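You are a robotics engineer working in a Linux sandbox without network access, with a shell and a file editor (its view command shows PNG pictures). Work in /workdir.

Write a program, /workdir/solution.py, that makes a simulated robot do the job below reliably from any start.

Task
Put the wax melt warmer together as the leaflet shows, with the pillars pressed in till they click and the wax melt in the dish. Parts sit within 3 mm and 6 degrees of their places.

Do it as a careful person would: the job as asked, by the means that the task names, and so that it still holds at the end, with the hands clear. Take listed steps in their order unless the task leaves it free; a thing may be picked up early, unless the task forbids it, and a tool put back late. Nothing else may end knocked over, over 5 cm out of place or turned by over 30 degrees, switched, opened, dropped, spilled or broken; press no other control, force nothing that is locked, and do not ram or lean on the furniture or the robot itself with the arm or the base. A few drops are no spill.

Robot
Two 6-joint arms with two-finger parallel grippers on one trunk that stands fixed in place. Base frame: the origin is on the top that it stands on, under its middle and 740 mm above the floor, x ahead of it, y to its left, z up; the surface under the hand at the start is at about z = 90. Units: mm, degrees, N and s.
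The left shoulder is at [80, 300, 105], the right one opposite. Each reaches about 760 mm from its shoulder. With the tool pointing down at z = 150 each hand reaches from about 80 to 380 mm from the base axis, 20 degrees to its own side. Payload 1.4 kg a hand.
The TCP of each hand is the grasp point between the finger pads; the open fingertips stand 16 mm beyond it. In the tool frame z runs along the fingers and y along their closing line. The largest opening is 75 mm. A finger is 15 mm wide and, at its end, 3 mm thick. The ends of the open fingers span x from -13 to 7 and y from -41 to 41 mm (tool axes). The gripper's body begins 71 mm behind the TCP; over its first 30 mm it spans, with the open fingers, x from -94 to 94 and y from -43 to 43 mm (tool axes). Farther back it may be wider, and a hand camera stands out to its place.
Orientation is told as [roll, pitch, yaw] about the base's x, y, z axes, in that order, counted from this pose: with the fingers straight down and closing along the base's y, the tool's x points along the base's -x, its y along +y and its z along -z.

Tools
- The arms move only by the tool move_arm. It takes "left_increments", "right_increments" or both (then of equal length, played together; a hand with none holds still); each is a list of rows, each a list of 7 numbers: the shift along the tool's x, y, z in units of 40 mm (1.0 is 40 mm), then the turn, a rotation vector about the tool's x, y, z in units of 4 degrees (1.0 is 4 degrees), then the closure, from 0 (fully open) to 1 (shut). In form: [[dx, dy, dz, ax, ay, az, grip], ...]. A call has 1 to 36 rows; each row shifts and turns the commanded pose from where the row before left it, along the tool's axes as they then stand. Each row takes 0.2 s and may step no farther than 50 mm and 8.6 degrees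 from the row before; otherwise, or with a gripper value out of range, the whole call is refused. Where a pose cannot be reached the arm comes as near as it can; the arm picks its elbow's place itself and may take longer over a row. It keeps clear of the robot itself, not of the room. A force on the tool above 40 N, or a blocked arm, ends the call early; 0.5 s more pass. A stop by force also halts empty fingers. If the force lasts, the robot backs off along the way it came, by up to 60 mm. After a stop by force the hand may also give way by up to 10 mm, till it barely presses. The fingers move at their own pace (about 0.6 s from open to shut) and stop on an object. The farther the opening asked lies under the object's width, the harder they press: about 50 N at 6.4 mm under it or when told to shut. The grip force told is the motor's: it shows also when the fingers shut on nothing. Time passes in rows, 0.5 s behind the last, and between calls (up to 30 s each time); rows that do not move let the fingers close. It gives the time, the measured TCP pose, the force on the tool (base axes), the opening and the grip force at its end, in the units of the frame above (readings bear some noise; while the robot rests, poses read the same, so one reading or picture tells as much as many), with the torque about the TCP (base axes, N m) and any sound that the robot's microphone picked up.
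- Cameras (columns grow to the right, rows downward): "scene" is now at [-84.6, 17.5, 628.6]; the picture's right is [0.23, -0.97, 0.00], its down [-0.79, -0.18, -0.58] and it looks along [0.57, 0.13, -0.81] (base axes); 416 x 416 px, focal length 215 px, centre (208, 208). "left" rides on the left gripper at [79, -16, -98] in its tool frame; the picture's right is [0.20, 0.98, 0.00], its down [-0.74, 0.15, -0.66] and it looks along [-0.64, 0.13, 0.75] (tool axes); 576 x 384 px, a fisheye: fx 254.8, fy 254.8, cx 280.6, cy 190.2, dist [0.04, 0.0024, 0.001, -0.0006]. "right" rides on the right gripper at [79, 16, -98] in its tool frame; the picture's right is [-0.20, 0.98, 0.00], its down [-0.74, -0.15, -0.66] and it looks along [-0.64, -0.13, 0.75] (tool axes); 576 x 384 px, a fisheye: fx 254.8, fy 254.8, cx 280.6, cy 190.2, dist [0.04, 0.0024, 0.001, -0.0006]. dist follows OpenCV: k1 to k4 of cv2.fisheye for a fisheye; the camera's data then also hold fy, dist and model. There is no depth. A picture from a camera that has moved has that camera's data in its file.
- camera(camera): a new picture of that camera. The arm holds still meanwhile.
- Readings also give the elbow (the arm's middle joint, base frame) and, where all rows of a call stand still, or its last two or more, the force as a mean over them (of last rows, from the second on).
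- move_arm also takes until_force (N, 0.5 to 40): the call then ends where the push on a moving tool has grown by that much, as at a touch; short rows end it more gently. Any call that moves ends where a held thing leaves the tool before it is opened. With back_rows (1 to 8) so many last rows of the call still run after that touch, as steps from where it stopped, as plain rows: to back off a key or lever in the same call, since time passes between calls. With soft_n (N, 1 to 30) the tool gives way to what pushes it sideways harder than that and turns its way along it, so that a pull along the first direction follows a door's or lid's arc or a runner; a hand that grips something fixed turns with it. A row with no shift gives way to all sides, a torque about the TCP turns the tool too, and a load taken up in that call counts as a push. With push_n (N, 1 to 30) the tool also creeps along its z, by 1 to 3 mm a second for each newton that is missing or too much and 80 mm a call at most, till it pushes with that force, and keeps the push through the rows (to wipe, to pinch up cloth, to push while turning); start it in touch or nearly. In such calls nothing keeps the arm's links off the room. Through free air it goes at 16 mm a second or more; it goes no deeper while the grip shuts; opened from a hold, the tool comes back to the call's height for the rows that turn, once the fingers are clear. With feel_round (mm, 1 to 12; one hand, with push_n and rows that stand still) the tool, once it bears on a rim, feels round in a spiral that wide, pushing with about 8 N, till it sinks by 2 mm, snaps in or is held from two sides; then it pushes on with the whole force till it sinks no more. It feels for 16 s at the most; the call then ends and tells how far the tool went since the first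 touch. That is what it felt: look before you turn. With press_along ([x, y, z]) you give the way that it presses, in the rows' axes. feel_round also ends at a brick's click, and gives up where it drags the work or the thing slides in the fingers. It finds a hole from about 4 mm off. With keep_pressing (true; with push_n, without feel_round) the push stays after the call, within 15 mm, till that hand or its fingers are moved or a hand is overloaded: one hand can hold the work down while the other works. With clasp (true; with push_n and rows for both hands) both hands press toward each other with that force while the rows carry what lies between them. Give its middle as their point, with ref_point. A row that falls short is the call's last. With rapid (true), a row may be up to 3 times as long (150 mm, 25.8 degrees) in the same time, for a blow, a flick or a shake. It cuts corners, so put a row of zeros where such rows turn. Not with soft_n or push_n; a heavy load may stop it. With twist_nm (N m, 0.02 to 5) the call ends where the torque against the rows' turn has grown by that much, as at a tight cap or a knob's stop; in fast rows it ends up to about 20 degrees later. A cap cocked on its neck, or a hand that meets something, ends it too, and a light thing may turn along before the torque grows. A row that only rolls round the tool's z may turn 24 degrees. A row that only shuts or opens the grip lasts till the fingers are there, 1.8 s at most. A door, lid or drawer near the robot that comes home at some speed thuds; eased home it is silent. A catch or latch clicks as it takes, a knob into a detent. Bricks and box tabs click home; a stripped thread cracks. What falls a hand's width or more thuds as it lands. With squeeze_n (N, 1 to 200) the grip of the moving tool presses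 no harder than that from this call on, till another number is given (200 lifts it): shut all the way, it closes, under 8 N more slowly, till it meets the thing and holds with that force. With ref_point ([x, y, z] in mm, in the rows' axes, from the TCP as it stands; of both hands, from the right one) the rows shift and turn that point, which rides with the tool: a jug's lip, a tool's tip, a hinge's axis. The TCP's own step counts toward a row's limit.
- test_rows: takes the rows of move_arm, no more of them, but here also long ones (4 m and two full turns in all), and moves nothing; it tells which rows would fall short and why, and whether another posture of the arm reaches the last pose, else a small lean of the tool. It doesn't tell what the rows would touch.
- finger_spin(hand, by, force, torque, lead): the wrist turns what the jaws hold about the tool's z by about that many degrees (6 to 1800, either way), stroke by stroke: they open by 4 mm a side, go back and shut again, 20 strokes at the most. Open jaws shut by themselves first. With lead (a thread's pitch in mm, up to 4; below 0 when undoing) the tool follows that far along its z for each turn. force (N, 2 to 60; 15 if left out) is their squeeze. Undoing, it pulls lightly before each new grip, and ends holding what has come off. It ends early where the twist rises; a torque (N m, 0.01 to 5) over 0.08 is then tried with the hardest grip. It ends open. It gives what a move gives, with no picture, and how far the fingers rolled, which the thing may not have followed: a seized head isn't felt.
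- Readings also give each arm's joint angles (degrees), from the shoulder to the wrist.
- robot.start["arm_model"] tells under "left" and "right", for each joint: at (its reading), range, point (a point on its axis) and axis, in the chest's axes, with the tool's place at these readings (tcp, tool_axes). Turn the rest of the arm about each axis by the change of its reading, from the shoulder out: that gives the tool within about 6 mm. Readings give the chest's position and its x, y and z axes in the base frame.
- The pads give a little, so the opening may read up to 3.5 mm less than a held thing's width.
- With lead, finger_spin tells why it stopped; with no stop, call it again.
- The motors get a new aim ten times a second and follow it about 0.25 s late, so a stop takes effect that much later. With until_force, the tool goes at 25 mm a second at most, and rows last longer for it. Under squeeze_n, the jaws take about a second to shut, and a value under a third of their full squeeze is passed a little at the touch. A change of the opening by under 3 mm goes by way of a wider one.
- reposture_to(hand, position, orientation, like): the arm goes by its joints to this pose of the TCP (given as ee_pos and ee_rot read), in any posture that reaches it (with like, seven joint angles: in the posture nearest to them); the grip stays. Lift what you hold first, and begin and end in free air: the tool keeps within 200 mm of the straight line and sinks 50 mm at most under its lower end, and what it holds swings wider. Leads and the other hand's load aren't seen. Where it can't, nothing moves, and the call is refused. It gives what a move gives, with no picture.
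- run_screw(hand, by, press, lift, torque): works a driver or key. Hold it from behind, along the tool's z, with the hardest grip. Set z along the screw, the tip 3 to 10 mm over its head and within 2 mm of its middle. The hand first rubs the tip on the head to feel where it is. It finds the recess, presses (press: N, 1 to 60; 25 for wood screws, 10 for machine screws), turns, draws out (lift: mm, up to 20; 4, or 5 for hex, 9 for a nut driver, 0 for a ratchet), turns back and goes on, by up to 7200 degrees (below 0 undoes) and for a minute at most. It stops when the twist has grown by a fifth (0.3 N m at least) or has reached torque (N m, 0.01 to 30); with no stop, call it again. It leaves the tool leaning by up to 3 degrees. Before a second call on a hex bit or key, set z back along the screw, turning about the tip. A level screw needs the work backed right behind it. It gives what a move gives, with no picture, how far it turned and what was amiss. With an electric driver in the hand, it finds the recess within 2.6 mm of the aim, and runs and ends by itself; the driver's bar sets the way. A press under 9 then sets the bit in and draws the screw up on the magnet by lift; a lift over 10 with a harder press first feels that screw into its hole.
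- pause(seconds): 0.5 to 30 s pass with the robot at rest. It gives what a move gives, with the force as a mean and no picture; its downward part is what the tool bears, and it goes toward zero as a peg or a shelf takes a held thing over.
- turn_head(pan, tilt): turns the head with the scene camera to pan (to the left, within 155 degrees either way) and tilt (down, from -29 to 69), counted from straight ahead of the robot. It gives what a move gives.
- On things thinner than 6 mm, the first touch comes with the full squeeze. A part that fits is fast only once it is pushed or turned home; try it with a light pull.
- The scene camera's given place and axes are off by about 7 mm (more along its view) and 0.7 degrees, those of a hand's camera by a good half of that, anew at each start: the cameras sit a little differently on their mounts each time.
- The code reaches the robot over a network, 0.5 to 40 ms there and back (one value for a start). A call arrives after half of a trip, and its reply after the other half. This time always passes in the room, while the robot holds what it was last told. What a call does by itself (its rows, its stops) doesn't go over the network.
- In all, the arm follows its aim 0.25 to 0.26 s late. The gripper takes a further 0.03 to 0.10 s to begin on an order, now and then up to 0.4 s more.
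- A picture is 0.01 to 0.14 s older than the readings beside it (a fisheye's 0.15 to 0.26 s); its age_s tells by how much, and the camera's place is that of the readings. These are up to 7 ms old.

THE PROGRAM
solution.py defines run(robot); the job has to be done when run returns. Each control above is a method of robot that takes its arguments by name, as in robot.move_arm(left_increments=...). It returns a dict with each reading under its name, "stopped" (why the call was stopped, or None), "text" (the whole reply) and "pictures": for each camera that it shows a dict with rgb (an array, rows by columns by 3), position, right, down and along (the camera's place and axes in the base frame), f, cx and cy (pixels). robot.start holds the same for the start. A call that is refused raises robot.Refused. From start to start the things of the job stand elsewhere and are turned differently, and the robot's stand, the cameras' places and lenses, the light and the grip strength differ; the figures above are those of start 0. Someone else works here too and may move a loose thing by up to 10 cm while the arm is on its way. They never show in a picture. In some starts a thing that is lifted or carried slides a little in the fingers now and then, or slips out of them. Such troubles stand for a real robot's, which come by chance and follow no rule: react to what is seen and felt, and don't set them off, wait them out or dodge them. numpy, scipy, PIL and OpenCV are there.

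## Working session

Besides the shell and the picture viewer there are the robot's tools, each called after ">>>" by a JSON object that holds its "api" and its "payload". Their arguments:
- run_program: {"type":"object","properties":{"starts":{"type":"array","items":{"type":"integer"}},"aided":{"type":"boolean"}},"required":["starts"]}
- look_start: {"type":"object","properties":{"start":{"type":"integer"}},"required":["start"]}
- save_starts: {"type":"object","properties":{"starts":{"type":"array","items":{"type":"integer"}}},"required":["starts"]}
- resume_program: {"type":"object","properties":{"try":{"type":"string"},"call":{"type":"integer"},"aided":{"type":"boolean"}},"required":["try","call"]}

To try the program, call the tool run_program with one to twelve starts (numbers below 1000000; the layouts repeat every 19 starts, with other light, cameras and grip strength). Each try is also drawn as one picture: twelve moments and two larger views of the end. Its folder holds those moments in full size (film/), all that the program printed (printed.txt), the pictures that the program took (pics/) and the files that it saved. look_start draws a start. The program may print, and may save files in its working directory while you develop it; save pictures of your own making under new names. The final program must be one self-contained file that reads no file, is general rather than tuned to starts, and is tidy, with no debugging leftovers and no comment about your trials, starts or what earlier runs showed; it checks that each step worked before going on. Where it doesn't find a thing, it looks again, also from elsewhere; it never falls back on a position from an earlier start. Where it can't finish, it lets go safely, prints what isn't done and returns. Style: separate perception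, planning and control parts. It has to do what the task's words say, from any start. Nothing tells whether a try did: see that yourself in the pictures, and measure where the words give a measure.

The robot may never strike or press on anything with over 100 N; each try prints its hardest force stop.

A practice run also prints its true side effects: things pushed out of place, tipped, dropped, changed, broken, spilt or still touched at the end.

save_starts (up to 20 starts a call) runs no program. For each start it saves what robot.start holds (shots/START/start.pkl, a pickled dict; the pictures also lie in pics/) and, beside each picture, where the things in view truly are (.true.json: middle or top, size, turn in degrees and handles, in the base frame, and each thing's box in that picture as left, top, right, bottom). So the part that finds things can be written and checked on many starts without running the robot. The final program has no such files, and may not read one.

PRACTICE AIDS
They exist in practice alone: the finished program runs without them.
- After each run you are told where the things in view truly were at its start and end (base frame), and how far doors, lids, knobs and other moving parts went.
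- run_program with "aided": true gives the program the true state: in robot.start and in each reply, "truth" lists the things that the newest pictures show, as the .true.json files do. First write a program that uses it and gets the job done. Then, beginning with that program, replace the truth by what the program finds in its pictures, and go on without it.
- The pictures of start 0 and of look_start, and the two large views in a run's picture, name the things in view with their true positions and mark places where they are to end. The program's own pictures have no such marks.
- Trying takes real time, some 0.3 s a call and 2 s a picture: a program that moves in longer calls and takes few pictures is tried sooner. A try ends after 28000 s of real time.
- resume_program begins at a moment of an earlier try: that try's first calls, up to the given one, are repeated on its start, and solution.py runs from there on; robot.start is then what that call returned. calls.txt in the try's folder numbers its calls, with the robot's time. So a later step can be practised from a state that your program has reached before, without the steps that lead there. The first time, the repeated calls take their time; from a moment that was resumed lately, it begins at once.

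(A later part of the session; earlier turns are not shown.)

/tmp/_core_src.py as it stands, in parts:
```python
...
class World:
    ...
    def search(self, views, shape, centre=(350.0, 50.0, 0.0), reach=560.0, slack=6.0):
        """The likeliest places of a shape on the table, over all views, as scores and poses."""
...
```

```bash
cd /workdir && sed -n 922,1092p runs/030_start291/dev.txt | grep -v pause | cut -c1-220 | grep -v "picture"
```

```text
== fit_part wax melt
    move ('right', array([ 483., -160.,   20.]), array([ 504., -230.,  114.]))
== take right wax melt wax melt
#550 move_arm right n=1 t=977.4  [240.6, -375.0, 186.1] F [0.3, 0.2, -0.2] w 38.7 0.0  
#551 move_arm right n=30 t=984.0  [466.6, -113.4, 62.2] F [-4.1, -3.6, -1.2] w 37.6 0.0  
    sight #553 wax melt ok  sh 0.96 n 44 sur 1.4 mid [ 483.1 -158.4   10.4] axis [ 0. -0. -1.]
    how [-57.  40.   0.   0.]
#554 move_arm right n=5 t=987.3 {'until_force': 20.0} [478.0, -131.5, 37.1] F [0.2, 0.3, 0.9] w 37.6 0.1  
    sight #556 wax melt ok  sh 0.87 n 41 sur 0.8 mid [ 483.5 -158.4    9.9] axis [ 0. -0. -1.]
#557 move_arm right n=2 t=989.7 {'until_force': 20.0} [482.8, -138.5, 29.2] F [0.2, 5.0, 3.3] w 37.6 0.0  
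    TRUTH {'name': 'melt dish', 'centre': [508.0, -217.0, 115.0], 'size': [58.0, 58.0, 32.0], 'yaw': 146.0, 'tilt': 1, 'foot_top_z': [98.0, 132.0]}
    sight #559 wax melt ok  sh 0.74 n 34 sur 0.5 mid [ 483.3 -158.8    9.6] axis [ 0. -0. -1.]
#560 move_arm right n=2 t=992.9 {'squeeze_n': 12.0} [481.2, -138.6, 28.9] F [-4.3, 0.0, 2.4] w 27.8 11.7  
#561 move_arm right n=3 t=994.0  [482.1, -138.7, 41.0] F [-1.3, -0.6, -2.1] w 27.8 11.6  
    held wax melt  ok  sh 0.76 n 34 sur 2.5 [-0.13  0.44 -0.1  -0.43 -1.44  0.1 ]
    TRUTH {'name': 'melt dish', 'centre': [508.0, -217.0, 114.0], 'size': [58.0, 58.0, 32.0], 'yaw': 146.0, 'tilt': 0, 'foot_top_z': [98.0, 130.0]}
    TRUTH {'name': 'wax melt', 'centre': [485.0, -149.0, 21.0], 'size': [29.0, 29.0, 19.0], 'yaw': -28.0, 'tilt': 0, 'foot_top_z': [11.0, 30.0]}
== put right wax melt
#564 move_arm right n=27 t=1001.5  [504.2, -217.4, 178.1] F [-4.4, -0.1, -2.0] w 27.8 11.0  
    held wax melt  ok  sh 0.78 n 35 sur 4.2 [-0.77  0.82  0.85 -0.89 -0.46  0.26]
    TRUTH {'name': 'wax melt', 'centre': [513.0, -217.0, 155.0], 'size': [29.0, 29.0, 19.0], 'yaw': 37.0, 'tilt': 4, 'foot_top_z': [144.0, 165.0]}
    sight #566 slate base ok  sh 0.89 n 146 sur 1.7 [ 504.31 -231.17   -0.35] yaw -157.2 tilt 0.2
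    offset [ 3.79 33.22]
#567 move_arm right n=4 t=1004.6  [497.8, -216.3, 165.5] F [0.5, 0.1, 0.9] w 27.8 11.7  
    held wax melt  BAD sh 0.37 n 16 sur 1.9 [-0.77  0.82  0.85 -0.89 -0.46  0.26]
    TRUTH {'name': 'wax melt', 'centre': [507.0, -216.0, 142.0], 'size': [29.0, 29.0, 19.0], 'yaw': 37.0, 'tilt': 3, 'foot_top_z': [131.0, 152.0]}
    sight #569 slate base ok  sh 0.88 n 177 sur 1.8 [ 504.78 -231.49    0.  ] yaw -157.2 tilt 0.1
    offset [ 2.89 20.17]
#570 move_arm right n=4 t=1007.7  [500.2, -218.0, 166.5] F [2.7, 0.4, 2.2] w 27.8 11.4  
    held wax melt  ok  sh 0.80 n 37 sur 3.5 [-0.7   0.64  0.75 -0.79 -0.27  0.29]
    TRUTH {'name': 'wax melt', 'centre': [509.0, -217.0, 143.0], 'size': [29.0, 29.0, 19.0], 'yaw': 37.0, 'tilt': 3, 'foot_top_z': [132.0, 153.0]}
    sight #572 slate base ok  sh 0.90 n 175 sur 1.6 [ 504.61 -231.47   -0.18] yaw -157.2 tilt 0.1
    offset [ 0.59 21.18]
#573 move_arm right n=4 t=1010.5  [500.0, -218.3, 148.4] F [2.2, 0.3, 0.9] w 27.8 11.9  
    held wax melt  BAD sh 0.15 n 4 sur 1.1 [-0.7   0.64  0.75 -0.79 -0.27  0.29]
    TRUTH {'name': 'wax melt', 'centre': [509.0, -218.0, 125.0], 'size': [29.0, 29.0, 19.0], 'yaw': 37.0, 'tilt': 3, 'foot_top_z': [114.0, 135.0]}
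    sight #575 slate base ok  sh 0.92 n 205 sur 1.9 [ 504.43 -231.03    0.12] yaw -157.1 tilt 0.1
    offset [0.95 2.94]
#576 move_arm right n=4 t=1013.5  [500.5, -217.4, 149.6] F [-0.9, 0.6, 0.3] w 27.8 11.4  
    held wax melt  BAD sh 0.48 n 13 sur 0.5 [-0.7   0.64  0.75 -0.79 -0.27  0.29]
    TRUTH {'name': 'wax melt', 'centre': [510.0, -217.0, 126.0], 'size': [29.0, 29.0, 19.0], 'yaw': 37.0, 'tilt': 3, 'foot_top_z': [116.0, 137.0]}
    sight #578 slate base ok  sh 0.94 n 208 sur 2.5 [ 504.43 -231.4    -0.01] yaw -157.1 tilt 0.2
    offset [0.39 4.45]
#579 move_arm right n=3 t=1016.3 {'until_force': 11.0} [503.2, -216.9, 145.8] F [2.7, 0.4, 5.4] w 27.8 10.7  
#580 move_arm right n=1 t=1017.0  [503.9, -216.6, 146.0] F [-2.2, 0.3, -0.2] w 27.8 11.4  
    held wax melt  BAD sh 0.26 n 5 sur 1.1 [-0.7   0.64  0.75 -0.79 -0.27  0.29]
    TRUTH {'name': 'wax melt', 'centre': [514.0, -216.0, 123.0], 'size': [29.0, 29.0, 19.0], 'yaw': 37.0, 'tilt': 1, 'foot_top_z': [113.0, 132.0]}
    sight #583 slate base ok  sh 0.90 n 199 sur 2.1 [ 504.12 -231.31   -0.21] yaw -157.1 tilt 0.2
    offset [4.81 0.87]
#584 move_arm right n=6 t=1021.5  [504.8, -216.3, 175.5] F [-2.5, -0.7, -1.6] w 27.8 11.7  
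#585 move_arm right n=1 t=1022.3  [500.3, -217.2, 176.4] F [1.0, -0.3, -1.5] w 27.8 11.4  
    held wax melt  ok  sh 0.80 n 35 sur 4.3 [-0.7   0.84  0.59 -0.88 -1.3   0.25]
    TRUTH {'name': 'wax melt', 'centre': [510.0, -217.0, 153.0], 'size': [29.0, 29.0, 19.0], 'yaw': 37.0, 'tilt': 2, 'foot_top_z': [143.0, 163.0]}
    sight #587 slate base ok  sh 0.92 n 164 sur 1.1 [ 504.5  -230.57    0.38] yaw -157.1 tilt 0.1
    offset [ 0.48 31.19]
#588 move_arm right n=3 t=1025.0  [498.6, -217.7, 166.3] F [2.1, 1.0, 1.2] w 27.8 11.8  
    held wax melt SLIP ok  sh 0.86 n 38 sur 2.3 [-1.06  0.89  1.8  -0.74 -3.14  0.08]
    TRUTH {'name': 'wax melt', 'centre': [508.0, -217.0, 142.0], 'size': [29.0, 29.0, 19.0], 'yaw': 37.0, 'tilt': 3, 'foot_top_z': [132.0, 153.0]}
    sight #590 slate base ok  sh 0.87 n 174 sur 1.5 [ 504.52 -231.27    0.06] yaw -157.1 tilt 0.1
    offset [ 0.37 20.43]
#591 move_arm right n=4 t=1028.0  [500.2, -217.5, 151.0] F [1.5, 0.3, 1.0] w 27.8 11.3  
    held wax melt  BAD sh 0.27 n 7 sur 0.3 [-1.06  0.89  1.8  -0.74 -3.14  0.08]
    TRUTH {'name': 'wax melt', 'centre': [508.0, -217.0, 127.0], 'size': [29.0, 29.0, 19.0], 'yaw': 37.0, 'tilt': 4, 'foot_top_z': [116.0, 138.0]}
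    sight #593 slate base ok  sh 0.90 n 193 sur 2.5 [ 504.33 -231.17    0.2 ] yaw -157.0 tilt 0.2
    offset [0.78 5.16]
#594 move_arm right n=3 t=1030.7 {'until_force': 11.0} [501.0, -217.4, 145.9] F [-3.4, -0.6, 0.7] w 27.8 11.5  
#595 move_arm right n=1 t=1031.5  [501.8, -217.0, 145.9] F [-2.8, -0.4, -1.0] w 27.8 11.6  
    held wax melt  BAD sh 0.00 n 0 sur 0.2 [-1.06  0.89  1.8  -0.74 -3.14  0.08]
    TRUTH {'name': 'wax melt', 'centre': [511.0, -217.0, 123.0], 'size': [29.0, 29.0, 19.0], 'yaw': 37.0, 'tilt': 1, 'foot_top_z': [113.0, 132.0]}
    sight #598 slate base ok  sh 0.92 n 198 sur 2.3 [ 503.91 -230.97    0.  ] yaw -157.0 tilt 0.2
    offset [3.15 0.5 ]
#599 move_arm right n=6 t=1035.8  [501.6, -218.1, 176.9] F [-2.6, -0.2, -2.8] w 27.8 11.6  
#600 move_arm right n=1 t=1036.6  [499.0, -217.2, 177.6] F [1.9, 0.0, -0.2] w 27.8 10.7  
    held wax melt  ok  sh 0.81 n 35 sur 0.7 [-1.17  1.02  1.89 -0.8  -3.52  0.03]
    TRUTH {'name': 'wax melt', 'centre': [508.0, -218.0, 154.0], 'size': [29.0, 29.0, 19.0], 'yaw': 37.0, 'tilt': 1, 'foot_top_z': [144.0, 164.0]}
    sight #602 slate base ok  sh 0.92 n 164 sur 1.2 [ 504.19 -230.23    0.1 ] yaw -157.1 tilt 0.1
    offset [ 0.31 31.73]
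#603 move_arm right n=4 t=1039.4  [498.4, -216.6, 166.2] F [1.6, -0.2, 1.0] w 27.8 11.9  
    held wax melt  ok  sh 0.91 n 39 sur 1.5 [-0.88  0.99  1.79 -0.75 -4.48  0.  ]
    TRUTH {'name': 'wax melt', 'centre': [507.0, -216.0, 142.0], 'size': [29.0, 29.0, 19.0], 'yaw': 36.0, 'tilt': 2, 'foot_top_z': [132.0, 153.0]}
    sight #605 slate base ok  sh 0.89 n 178 sur 1.2 [ 504.57 -231.15   -0.12] yaw -157.2 tilt 0.1
    offset [ 1.63 20.25]
#606 move_arm right n=4 t=1042.2  [500.4, -217.6, 166.9] F [0.6, 0.5, 1.4] w 27.8 11.4  
    held wax melt  ok  sh 0.63 n 27 sur 1.0 [-0.81  1.01  2.06 -0.84 -3.67  0.07]
    TRUTH {'name': 'wax melt', 'centre': [509.0, -217.0, 143.0], 'size': [29.0, 29.0, 19.0], 'yaw': 37.0, 'tilt': 3, 'foot_top_z': [133.0, 154.0]}
    sight #608 slate base ok  sh 0.89 n 173 sur 1.0 [ 504.36 -231.22   -0.17] yaw -157.2 tilt 0.1
    offset [ 0.87 20.91]
#609 move_arm right n=4 t=1045.1  [498.7, -218.3, 147.4] F [1.3, 0.4, 0.0] w 27.8 11.3  
    held wax melt  ok  sh 0.74 n 17 sur 2.7 [-2.28  0.96  0.88 -0.85 -4.08  0.12]
    TRUTH {'name': 'wax melt', 'centre': [507.0, -218.0, 124.0], 'size': [29.0, 29.0, 19.0], 'yaw': 37.0, 'tilt': 2, 'foot_top_z': [114.0, 134.0]}
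    sight #611 slate base ok  sh 0.92 n 203 sur 2.4 [ 504.32 -231.36    0.31] yaw -157.0 tilt 0.1
    offset [0.36 2.93]
#612 move_arm right n=2 t=1047.6 {'until_force': 11.0} [500.4, -217.7, 145.7] F [0.6, -0.2, 3.2] w 27.9 11.5  
#613 move_arm right n=1 t=1048.3  [501.7, -218.6, 146.5] F [-2.0, 0.1, -1.0] w 27.9 11.4  
    held wax melt  BAD sh 0.04 n 1 sur 0.5 [-2.28  0.96  0.88 -0.85 -4.08  0.12]
    TRUTH {'name': 'wax melt', 'centre': [510.0, -218.0, 123.0], 'size': [29.0, 29.0, 19.0], 'yaw': 37.0, 'tilt': 1, 'foot_top_z': [113.0, 133.0]}
    sight #616 slate base ok  sh 0.92 n 195 sur 2.2 [ 504.31 -231.02    0.03] yaw -157.0 tilt 0.2
    offset [3.25 2.4 ]
#617 move_arm right n=2 t=1051.8 {'until_force': 18.0} [500.8, -216.5, 145.6] F [-3.5, -0.7, -0.4] w 27.9 12.3  
#618 move_arm right n=1 t=1052.6  [500.8, -216.2, 146.1] F [0.1, -0.5, 2.5] w 27.9 12.4  
    held wax melt  BAD sh 0.00 n 0 sur 0.3 [-2.28  0.96  0.88 -0.85 -4.08  0.12]
    sight #621 slate base ok  sh 0.89 n 193 sur 2.4 [ 503.64 -228.94   -0.25] yaw -156.7 tilt 0.2
    offset [3.05 1.95]
#622 move_arm right n=6 t=1057.0  [500.6, -215.7, 176.0] F [0.0, 0.0, -0.4] w 27.9 11.8  
!! TROUBLE the wax melt does not go into its place
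== survey
#623 move_arm right n=12 t=1060.1  [256.8, -291.1, 186.8] F [-1.4, -0.1, -2.6] w 27.9 12.0  
#624 move_arm left n=18 t=1064.3  [77.2, 480.1, 186.0] F [0.1, -1.2, -2.3] w 74.8 0.0  
    TRUTH {'name': 'wax melt', 'centre': [256.0, -292.0, 165.0], 'size': [29.0, 29.0, 19.0], 'yaw': 31.0, 'tilt': 26, 'foot_top_z': [147.0, 182.0]}
#627 move_arm left n=10 t=1068.0  [176.8, 438.0, 184.7] F [-1.7, -0.4, -1.9] w 74.8 0.1  
#630 move_arm left n=12 t=1072.1  [237.7, 335.6, 183.5] F [-1.4, 1.2, -0.8] w 74.8 0.1  
#633 move_arm left n=9 t=1075.6  [227.1, 229.5, 183.7] F [-2.3, 0.0, -2.1] w 74.8 0.0  
#636 move_arm left n=10 t=1079.3  [154.4, 149.0, 185.8] F [-1.9, 0.9, -1.5] w 74.8 0.2  
#639 move_arm left n=13 t=1083.7  [238.5, 272.4, 182.6] F [-2.7, 0.5, -2.3] w 74.8 0.1  
#642 move_arm right n=11 t=1087.6  [176.7, -142.6, 187.6] F [-0.8, -1.1, -1.5] w 27.9 11.5  
    held wax melt  ok  sh 0.93 n 41 sur 2.5 [-0.84  0.87  2.04 -0.6  -5.57 -0.03]
    TRUTH {'name': 'wax melt', 'centre': [181.0, -148.0, 165.0], 'size': [29.0, 29.0, 19.0], 'yaw': 80.0, 'tilt': 26, 'foot_top_z': [148.0, 182.0]}
#645 move_arm right n=9 t=1091.2  [251.5, -258.7, 185.8] F [-0.3, -1.1, -0.4] w 27.9 12.1  
    held wax melt  ok  sh 0.75 n 33 sur 2.0 [-0.93  0.95  2.16 -0.64 -4.98 -0.05]
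    TRUTH {'name': 'wax melt', 'centre': [252.0, -261.0, 164.0], 'size': [29.0, 29.0, 19.0], 'yaw': 41.0, 'tilt': 26, 'foot_top_z': [146.0, 181.0]}
    sight #626 leaflet ok  sh 0.99 n 107 sur 0.8 [563.68 143.63   2.58] yaw -90.7 tilt 0.0
    sight #641 leaflet ok  sh 0.99 n 79 sur 0.9 [564.26 143.81   2.03] yaw -90.9 tilt 0.1
    sight #647 slate base ok  sh 0.94 n 135 sur 0.8 [ 504.37 -229.94    0.51] yaw -157.0 tilt 0.0
    sight #644 slate base ok  sh 0.86 n 347 sur 2.0 [ 505.55 -231.43    0.17] yaw -157.2 tilt 0.0
    sight #635 slate base ok  sh 0.90 n 19 sur 0.8 [ 505.71 -230.38    1.06] yaw -157.0 tilt 0.1
    sight #638 slate base ok  sh 0.91 n 154 sur 0.6 [ 504.85 -230.73   -0.03] yaw -157.1 tilt 0.1
    sight #632 slate base BAD sh 0.00 n 0 sur 0.0 
    sight #629 slate base BAD sh 0.00 n 0 sur 0.0 
    sight #641 slate base ok  sh 0.82 n 292 sur 1.1 [ 504.86 -230.83    0.82] yaw -157.0 tilt 0.2
    sight #626 slate base ok  sh 0.82 n 293 sur 0.9 [ 504.8  -230.73    0.83] yaw -157.1 tilt 0.1
    sight #635 pillar rack ok  sh 1.00 n 74 sur 1.2 [405.05 162.37  -0.07] yaw -63.7 tilt 0.1
    sight #632 pillar rack ok  sh 1.00 n 74 sur 1.5 [404.44 160.53  -0.1 ] yaw -64.0 tilt 0.2
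    sight #638 pillar rack ok  sh 1.00 n 69 sur 1.1 [405.36 162.76   0.15] yaw -63.7 tilt 0.1
    sight #629 pillar rack BAD sh 0.00 n 0 sur 0.0 
    sight #644 pillar rack ok  sh 0.96 n 22 sur 1.0 [406.69 161.04   0.41] yaw -64.1 tilt 0.1
    sight #647 pillar rack ok  sh 1.00 n 74 sur 0.6 [405.27 162.2    0.69] yaw -63.9 tilt 0.1
    sight #626 pillar rack ok  sh 1.00 n 74 sur 0.5 [403.94 161.81   1.39] yaw -63.9 tilt 0.0
    sight #641 pillar rack ok  sh 1.00 n 74 sur 0.6 [403.75 161.74   1.62] yaw -63.9 tilt 0.0
== fit_part wax melt
== put right wax melt
#648 move_arm right n=12 t=1098.8  [409.2, -232.8, 185.8] F [3.9, 0.6, 1.8] w 16.8 0.1 stopped in row 10 (right hand): the held thing left the tool; the commanded pose is now the mea {'heard': 'thud'}
!! TROUBLE the wax melt slipped out of the fingers
== survey
```

```bash
cd /workdir && cat > t51.py <<'EOF'
import glob,re,sys,numpy as np
rows=[]
for f in sorted(glob.glob('runs/02[4-7]*/dev.txt')):
    L=open(f).read().split('\n');cur=None;last=None;pressed=False
    for l in L:
        if l.startswith('== '): cur=l if l.startswith('== put') and sys.argv[1] in l else None;last=None;pressed=False
        if not cur: continue
        if 'until_force' in l: pressed=True
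        m=re.search(r'offset \[ *([-\d.]+) +([-\d.]+) *\]',l)
        if m:
            v=(float(m[1]),float(m[2]))
            if pressed: rows.append((f[5:17],)+last+v);pressed=False
            last=v
A=np.array([r[1:] for r in rows])
print(len(rows),len({r[0] for r in rows}));print(np.percentile(A,[0,10,50,90,100],axis=0).round(2))
for r in rows:
    if r[3]>1.8 or r[4]>2.2: print(r)
EOF
python3 t51.py "wax melt"; ls runs/027_start271; cat runs/027_start271/printed.txt | head
```

```text
50 47
[[ 0.15  1.59  0.06 -1.1 ]
 [ 0.25  2.28  0.26 -0.63]
 [ 0.54  3.55  0.66 -0.1 ]
 [ 0.86  4.89  1.34  0.75]
 [ 1.52  6.23  2.66  2.97]]
('024_start101', 1.41, 2.73, 2.66, 2.08)
('024_start101', 0.31, 5.35, 2.41, 0.69)
('026_start266', 0.27, 5.58, 1.0, 2.97)
('026_start266', 1.0, 2.97, 1.44, 2.67)
calls.txt
dev.txt
film
film.png
log.pkl
pics
printed.txt
solution.py
The warmer is put together.
```

```bash
cd /workdir && cat > t52.py <<'EOF'
import glob,re
n=0;k=0
for f in sorted(glob.glob('runs/0*/dev.txt')):
    t=open(f).read()
    if 'INJECT' in t or int(f[5:8])<10: continue
    n+=1;L=t.split('\n');cur=None;moves=0
    for i,l in enumerate(L):
        if l.startswith('== '): cur=l;moves=0
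        if 'move_arm' in l: moves+=1;lm=l
        if 'slipped out' in l:
            k+=1;print(f[5:17],cur,moves,re.sub(r' F .*?\] ',' ',lm)[:130])
print(n,k)
EOF
python3 t52.py
```

```text
017_start19/ == put left dish ring 1 #180 move_arm left n=25 t=243.3  [276.3, 94.5, 177.6] w 0.4 38.7 stopped in row 11 (left hand): the held thing left the tool; the 
017_start29/ == put left melt dish 1 #190 move_arm left n=14 t=250.7  [343.1, 57.3, 150.4] w 34.0 0.0 stopped in row 9 (left hand): the held thing left the tool; the c
018_start101 == put right brass pillar 1 #150 move_arm right n=31 t=240.1  [347.2, 113.9, 155.9] w 0.0 40.7 stopped in row 7 (right hand): the held thing left the tool; th
018_start105 == put left dish ring 1 #165 move_arm left n=21 t=254.0  [191.4, 150.2, 167.1] w 0.0 7.6 stopped in row 17 (left hand): the held thing left the tool; the 
018_start107 == take left dish ring dish ring 6 #164 move_arm left n=3 t=238.2  [229.6, 138.8, 32.6] w 0.0 28.9 stopped in row 3 (left hand): the held thing left the tool; the co
018_start19/ == put left brass pillar 1 #106 move_arm left n=28 t=184.5  [214.5, 209.5, 241.8] w 0.0 38.5 stopped in row 18 (left hand): the held thing left the tool; the
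018_start29/ == put left wax melt 1 #222 move_arm left n=25 t=365.8  [247.7, 350.6, 200.3] w 6.0 0.0 stopped in row 12 (left hand): the held thing left the tool; the 
018_start29/ == put left wax melt 1 #263 move_arm left n=22 t=447.7  [254.1, 254.0, 199.5] w 10.6 0.0 stopped in row 18 (left hand): the held thing left the tool; the
024_start101 == put right brass pillar 1 #102 move_arm right n=19 t=162.8  [443.9, 5.0, 145.2] w 0.0 31.4 stopped in row 11 (right hand): the held thing left the tool; the
024_start19/ == take left dish ring dish ring 6 #159 move_arm left n=3 t=221.9  [299.4, 65.6, 35.8] w 0.1 0.0  
024_start242 == put left melt dish 1 #283 move_arm left n=32 t=372.1  [372.4, 64.3, 171.0] w 33.4 0.0 stopped in row 11 (left hand): the held thing left the tool; the 
024_start247 == put right melt dish 1 #200 move_arm right n=29 t=274.4  [437.9, -83.3, 132.8] w 34.6 0.1 stopped in row 7 (right hand): the held thing left the tool; th
025_start251 == put left brass pillar 1 #226 move_arm left n=23 t=283.1  [273.1, 248.2, 242.5] w 0.0 45.0 stopped in row 15 (left hand): the held thing left the tool; the
025_start256 == put left brass pillar 1 #110 move_arm left n=15 t=156.6  [374.9, 342.1, 145.6] w 0.0 43.9 stopped in row 14 (left hand): the held thing left the tool; the
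026_start264 == put left brass pillar 1 #137 move_arm left n=16 t=202.7  [334.2, 68.0, 141.8] w 0.0 41.8 stopped in row 7 (left hand): the held thing left the tool; the c
026_start266 == put left brass pillar 1 #103 move_arm left n=28 t=152.8  [383.6, 252.3, 212.9] w 0.1 38.8 stopped in row 8 (left hand): the held thing left the tool; the 
026_start266 == put right melt dish 1 #265 move_arm right n=28 t=421.7  [416.0, -96.5, 151.9] w 33.4 0.1 stopped in row 9 (right hand): the held thing left the tool; th
026_start270 == put left dish ring 1 #183 move_arm left n=22 t=236.2  [140.3, 123.9, 172.3] w 0.0 37.8 stopped in row 10 (left hand): the held thing left the tool; the
027_start273 == put left melt dish 1 #198 move_arm left n=17 t=249.7  [300.4, 86.6, 148.9] w 33.8 0.1 stopped in row 10 (left hand): the held thing left the tool; the 
027_start281 == put left wax melt 1 #280 move_arm left n=28 t=399.1  [423.2, 253.7, 202.3] w 12.3 0.1 stopped in row 14 (left hand): the held thing left the tool; the
93 20
```

```bash
cd /workdir && cat src/b_vision.py
```

```text
# ======================================================================================
# Perception: pictures, the outlines of the parts, and fitting the one to the other
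# ======================================================================================

TABLE_LEVEL = 190.0
# Weights of red, green, blue and warmth (red beyond blue) that give a value which is higher outside
# an edge than inside it. The last number is 1 where it may be either way round.
DARK = np.array([1 / 3, 1 / 3, 1 / 3, 0.0, 0.0])
EITHER = np.array([1 / 3, 1 / 3, 1 / 3, 0.0, 1.0])
WARM = np.array([0.0, 0.0, 0.0, -1.0, 0.0])
BRASS = np.array([0.0, -0.75, 1.0, 0.0, 0.0])
CREAM = np.array([-1.0, -0.4, 0.4, 0.0, 0.0])
PURPLE = np.array([-0.35, 1.0, -0.5, 0.0, 0.0])
WOOD = np.array([-0.8, 0.0, 1.0, 0.0, 0.0])
WEIGHTS, TWO_WAY = slice(9, 13), 13


class View:
    """One picture with its lens, balanced so that the table is a neutral grey.

    pose is where its camera is believed to be, and blockers are the robot's solids in its frame.
    """

    def __init__(self, picture):
        self.focal = picture["f"]
        self.centre = np.array([picture["cx"], picture["cy"]], float)
        self.distortion = picture["dist"] if picture.get("model") == "fisheye" else None
        left, _, right = np.linalg.svd(np.c_[picture["right"], picture["down"], picture["along"]])
        self.told_pose = pose(picture["position"], left @ right)
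        self.pose, self.camera, self.joints, self.fingers, self.blockers = self.told_pose, None, None, [], []
        self.image = np.asarray(picture["rgb"], np.float32)
        self.lit = cv2.erode((cv2.blur(self.image.max(2), (5, 5)) > 9).astype(np.uint8), np.ones((5, 5)),
                             borderValue=0)
        clipped = np.clip((self.image - 244.0) / 8.0, 0.0, 1.0)
        self.image = self.image * (TABLE_LEVEL / self._table_colour()).astype(np.float32)
        self.image += clipped * (self.image.max(2, keepdims=True) - self.image)
        self.image = np.dstack([self.image, np.maximum(self.image[..., 0] - self.image[..., 2], 0.0)])
        self._blur, self._slopes = None, None

    def _table_colour(self):
        grid = np.stack(np.meshgrid(np.arange(100, 600, 10), np.arange(-200, 450, 10), 0), -1)
        pixels = self.project(apply(inverse(self.told_pose), grid.reshape(-1, 3)))
        pixels = pixels[self.shows(pixels)]
        colours = self.colours(pixels) if len(pixels) > 50 else self.image[self.lit > 0]
        colours = colours[np.ptp(colours, axis=1) <= 0.25 * colours.max(1)]
        level = colours.mean(1)
        low, high = np.percentile(level, (45, 80))
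        return colours[(level >= low) & (level <= high)].mean(0)

    def project(self, points):
        """Pixels of points given in the camera's frame."""
        across = np.hypot(points[..., 0], points[..., 1]) + 1e-9
        if self.distortion is None:
            radius = across / np.maximum(points[..., 2], 1e-3)
        else:
            angle = np.arctan2(across, points[..., 2])
            square, k = np.minimum(angle * angle, 2.5), self.distortion
            radius = angle * (1 + square * (k[0] + square * (k[1] + square * (k[2] + square * k[3]))))
        return self.centre + self.focal * points[..., :2] * (radius / across)[..., None]

    def pixels(self, points):
        """Pixels of points given in the base frame."""
        return self.project(apply(inverse(self.pose), points))

    def without(self, points):
        """A copy that does not show what lies at these points of the base frame."""
        view = copy.copy(self)
        view.lit = self.lit.copy()
        for pixel in np.clip(self.pixels(points), -9, 9999).round().astype(int):
            cv2.circle(view.lit, tuple(map(int, pixel)), 3, 0, -1)
        return view

    def blockers_placed(self):
        return [solid.placed(self.pose) for solid in self.blockers]

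    def shows(self, pixels):
        return self._sample(self.lit, pixels, cv2.INTER_NEAREST) > 0

    def channels(self, pixels):
        return self._sample(self.image, pixels, cv2.INTER_LINEAR)

    def colours(self, pixels):
        return self.channels(pixels)[..., :3]

    def bare(self, pixels):
        """Tells which pixels look like the table, in light or shade."""
        colours = self.colours(pixels)
        level = colours.mean(-1)
        return (level > 0.5 * TABLE_LEVEL) & (np.ptp(colours, axis=-1) < 0.13 * level)

    def busy(self, points, radius):
        """Tells which points of the base frame have clear edges within about a radius of them."""
        steps = cv2.morphologyEx(self.image[..., :3], cv2.MORPH_GRADIENT, np.ones((3, 3))).max(2) > 18.0
        away = cv2.distanceTransform((~steps).astype(np.uint8), cv2.DIST_L2, 3)
        away = self._sample(away, self.pixels(points), cv2.INTER_LINEAR)
        return away < 0.7 * radius * self.focal / np.linalg.norm(points - self.pose[:3, 3], axis=1)

    def slopes(self, pixels, blur):
        """The colour steps across the picture's columns and rows, at a given scale."""
        if blur != self._blur:
            soft = cv2.GaussianBlur(self.image, (0, 0), blur)
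            gain = np.hypot(blur, 0.9) * 2.5 / 8
            self._blur, self._slopes = blur, [cv2.Sobel(soft, -1, dx, 1 - dx, scale=gain) for dx in (1, 0)]
        return [self._sample(image, pixels, cv2.INTER_LINEAR) for image in self._slopes]

    @staticmethod
    def _sample(image, pixels, how):
        count = pixels.size // 2
        places = np.zeros((count // 256 + 1, 256, 2), np.float32)
        places.reshape(-1, 2)[:count] = np.clip(pixels, -9, 9999).reshape(-1, 2)
        values = cv2.remap(image, places, None, how).reshape(-1, *image.shape[2:])
        return values[:count].reshape(pixels.shape[:-1] + image.shape[2:])


def edge_rows(points, tangents, outward, colour, keep=None):
    """Edge points as rows of: position, tangent, outward direction, colour weights."""
    rows = np.hstack([np.broadcast_to(part, (len(points), np.shape(part)[-1]))
                      for part in (points, tangents, outward, colour)])
    return rows if keep is None else rows[keep]


def moved_edges(where, rows):
    rotation = where[:3, :3].T
    return np.c_[apply(where, rows[:, :3]), rows[:, 3:6] @ rotation, rows[:, 6:9] @ rotation, rows[:, 9:]]


def rim_edges(eye, radius, height, colour, facing=(-1.0, 1.0), centre=(0.0, 0.0, 0.0), count=None):
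    """Points of a level circle, where the wall under it faces the eye by a cosine in facing."""
    count = count or int(np.clip(radius * 2.0, 14, 84))
    outward = direction((np.arange(count) + 0.5) * 360.0 / count)
    points = outward * radius + centre + (0, 0, height)
    cosine = (unit(eye - points) * outward).sum(1)
    return edge_rows(points, np.cross((0, 0, 1), outward), outward, colour,
                     (cosine >= facing[0]) & (cosine < facing[1]))


def line_edges(start, end, outward, colour, spacing=3.5):
    start, end = np.asarray(start, float), np.asarray(end, float)
    count = max(int(np.linalg.norm(end - start) / spacing), 1)
    return edge_rows(start + np.outer((np.arange(count) + 0.5) / count, end - start),
                     unit(end - start), outward, colour)


def wall_edges(eye, radius, bottom, top, colour, spacing=3.5):
    """The two straight sides of an upright cylinder as the eye sees them."""
    spread = np.degrees(np.arccos(min(radius / (np.hypot(*eye[:2]) + 1e-9), 1.0)))
    sides = direction(bearing(eye) + np.array([-spread, spread]))
    rows = np.vstack([line_edges(side * radius + (0, 0, bottom), side * radius + (0, 0, top), side, colour, spacing)
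                      for side in sides])
    return rows if np.hypot(*eye[:2]) > radius + 0.3 * abs(eye[2] - top) else rows[:0]


def outline_edges(eye, radius, bottom, top, colour):
    """The whole silhouette of an upright cylinder."""
    far, near = (-1.0, -0.02), (0.02, 1.0)
    return np.vstack([rim_edges(eye, radius, top, colour, far if eye[2] > top else near),
                      rim_edges(eye, radius, bottom, colour, far if eye[2] < bottom else near),
                      wall_edges(eye, radius, bottom, top, colour)])


def stack_edges(eye, sections, colour):
    """The silhouette, from any side, of cylinders on one axis. Each is given by its radius, bottom and top."""
    solids, rows = [Solid.cylinder(*section) for section in sections], []
    side = 0.3 * np.hypot(*eye[:2]) / np.linalg.norm(eye)
    for k, (radius, bottom, top) in enumerate(sections):
        own = [wall_edges(eye, radius, bottom + 1.0, top - 1.0, colour, np.clip((top - bottom) / 6.0, 1.5, 3.5))]
        for end, sign in ((bottom, -1.0), (top, 1.0)):
            facing = (-1.0, -side) if sign * (eye[2] - end) > 0 else (side, 1.0)
            own.append(rim_edges(eye, radius, end, colour, facing, count=int(np.clip(radius * 2.5, 20, 84))))
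            own[-1][:, 8] = sign
        own = np.vstack(own)
        rows.append(own[~hidden(eye, 2 * own[:, :3] - eye, solids[:k] + solids[k + 1:], 0.2)])
    return np.vstack(rows)


def box_edges(eye, low, high, colour):
    """The silhouette of a box."""
    bounds, axes, rows = np.array([low, high], float), np.eye(3), []
    for axis, first, second in itertools.product(range(3), (0, 1), (0, 1)):
        faces = (((axis + 1) % 3, first), ((axis + 2) % 3, second))
        if sum((eye[k] - bounds[end, k]) * (end - 0.5) > 0 for k, end in faces) == 1:
            corner = sum(axes[k] * bounds[end, k] for k, end in faces)
            outward = unit(sum(axes[k] * (end - 0.5) for k, end in faces))
            rows.append(line_edges(corner + axes[axis] * (low[axis] + 3), corner + axes[axis] * (high[axis] - 3),
                                   outward, colour, 5.0))
    return np.vstack(rows)


def finger_edges(eye, opening):
    """The silhouette of the fingers' ends, in the tool frame."""
    back = ((7.02, 2.13, 17.01), (7.49, 7.01, -12.75), (8.01, 19.83, -44.87))
    pad = ((4.81, 0.0, 15.56), (-5.54, 0.0, 14.29), (-25.58, 0.0, -10.4))
    rows = []
    for sign in (-1, 1):
        for corners, outward in ((back, sign), (pad, -sign)):
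            if corners is pad and sign * eye[1] > opening / 2 - 6:
                continue
            corners = np.array(corners) * (1, sign, 1) + (0, sign * opening / 2, 0)
            for start, end in zip(corners, corners[1:]):
                margin = 0.12 * (end - start)
                rows.append(line_edges(start + margin, end - margin, (0, outward, 0), DARK, 2.0))
    return np.vstack(rows)


def edge_normals(view, points, tangents, outward):
    """Pixels of edge points given in the camera's frame, and their outward normals there."""
    pixels = view.project(points)
    along = unit(view.project(points + 0.3 * tangents) - pixels)
    normals = np.stack([-along[..., 1], along[..., 0]], -1)
    side = np.sign(((view.project(points + 0.3 * outward) - pixels) * normals).sum(-1))
    return pixels, normals * side[..., None]


def edge_scores(view, rows, rotations, positions, blur):
    """How well the edges meet the picture, from -1 to 1, for many poses in the camera's frame."""
    scores = []
    for first in range(0, len(positions), 4000):
        chunk = slice(first, first + 4000)
        turned = [np.einsum("gij,nj->gni", rotations[chunk].astype(np.float32),
                            rows[:, k:k + 3].astype(np.float32), optimize=True) for k in (0, 3, 6)]
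        pixels, normals = edge_normals(view, turned[0] + positions[chunk, None].astype(np.float32), *turned[1:])
        across, down = [(slope * rows[:, WEIGHTS].astype(np.float32)).sum(-1) for slope in view.slopes(pixels, blur)]
        square = across * normals[..., 0] + down * normals[..., 1]
        size = np.hypot(across, down) + 1e-6
        agreement = (square / size) ** 3 * size / (size + 10.0)
        agreement = np.where(rows[:, TWO_WAY] > 0, 1.3 * np.abs(agreement) - 0.3, agreement)
        scores.append((agreement * view.shows(pixels)).mean(1))
    return np.concatenate(scores)


def find_edges(view, rows, reach):
    """Looks along each normal for the nearest clear edge: its pixel, the normal, and its contrast."""
    pixels, normals = edge_normals(view, rows[:, :3], rows[:, 3:6], rows[:, 6:9])
    along = np.c_[-normals[:, 1], normals[:, 0]]
    offsets = np.arange(-reach - 1.25, reach + 1.26, 0.5)
    line = pixels[:, None] + normals[:, None] * offsets[:, None]
    profile = sum((view.channels(line + k * along[:, None]) * rows[:, None, WEIGHTS]).sum(-1) for k in (-1, 0, 1)) / 3
    rise = (profile[:, 3:] + profile[:, 2:-1] - profile[:, 1:-2] - profile[:, :-3]) / 2
    rise = np.where(rows[:, TWO_WAY, None] > 0, np.abs(rise), rise)
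    middles = (offsets[3:] + offsets[:-3])[1:-1] / 2
    before, here, after = rise[:, :-2], rise[:, 1:-1], rise[:, 2:]
    peaks = np.where((here >= before) & (here >= after), here, 0.0)
    best = np.argmax(peaks * np.exp(-0.5 * (middles / reach) ** 2), 1)
    pick = np.arange(len(rows)), best
    curve = np.minimum(before[pick] - 2 * here[pick] + after[pick], -1e-6)
    offset = middles[best] + 0.5 * np.clip(0.5 * (before[pick] - after[pick]) / curve, -1, 1)
    return pixels + normals * offset[:, None], normals, peaks[pick]


class Fit:
    """Fits the pose of a shape in the camera's frame to the edges in a view.

    edges_at gives the shape's visible edge rows for a pose. The fit starts at start and is held to
    expected by covariance, which is told as a step in the shape's own axes.
    """

    NOISE, HALO = 0.45, 0.2
    VAGUE = np.diag(np.array([50.0, 50.0, 50.0, 20.0, 20.0, 20.0]) ** -2)

    def __init__(self, view, edges_at, expected, covariance, start=None, reaches=(5, 4, 3, 2, 2), tolerance=1.0):
        self.pose = expected if start is None else start
        self.covariance, self.share, self.count, self.surprise = covariance, 0.0, 0, 0.0
        prior = np.zeros((7, 7))
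        prior[:6, :6], prior[6, 6] = np.linalg.inv(covariance), self.HALO ** -2
        halo = 0.0
        for reach in reaches:
            rows = edges_at(self.pose)
            if len(rows) >= 8:
                rows = rows[view.shows(view.project(apply(self.pose, rows[:, :3])))]
            if len(rows) < 8:
                return
            found, normals, contrast = find_edges(view, moved_edges(self.pose, rows), reach)
            trust = np.clip((contrast - 2.0) / 10.0, 0.0, 1.0)
            # Blur lets the bright side of an edge spread a little; the fit allows for that.
            spread = np.sign(rows[:, WEIGHTS][:, :3].sum(1)) * (1.0 - rows[:, TWO_WAY])

            def misfit(where):
                return ((view.project(apply(where, rows[:, :3])) - found) * normals).sum(1) + halo * spread

            for _ in range(3):
                error = misfit(self.pose)
                slope = np.c_[np.array([misfit(self.pose @ step_pose(0.01 * axis)) - error
                                        for axis in np.eye(6)]).T / 0.01, spread]
                weight = trust / (1 + (error / max(0.4 * tolerance ** 2, (reach - 1) / 3)) ** 2) / self.NOISE ** 2
                normal = slope.T @ (slope * weight[:, None]) + prior
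                pull = prior @ np.r_[step_between(expected, self.pose), halo]
                step = -np.linalg.solve(normal, slope.T @ (weight * error) + pull)
                self.pose, halo = self.pose @ step_pose(step[:6]), halo + step[6]
        self.rows, self.error = rows, misfit(self.pose)
        self.matched = (np.abs(self.error) < tolerance) & (contrast > 3.0)
        self.count, self.share = int(self.matched.sum()), float(self.matched.mean())
        self.covariance = np.linalg.inv(normal)[:6, :6]
        departure = step_between(expected, self.pose)
        self.surprise = float(np.sqrt(departure @ prior[:6, :6] @ departure))
        # What the picture says without the expectation: a step from the fitted pose, and its covariance.
        self.own_covariance = np.linalg.inv(np.linalg.inv(self.covariance) - prior[:6, :6] + self.VAGUE)
        self.own_step = self.own_covariance @ prior[:6, :6] @ departure
```

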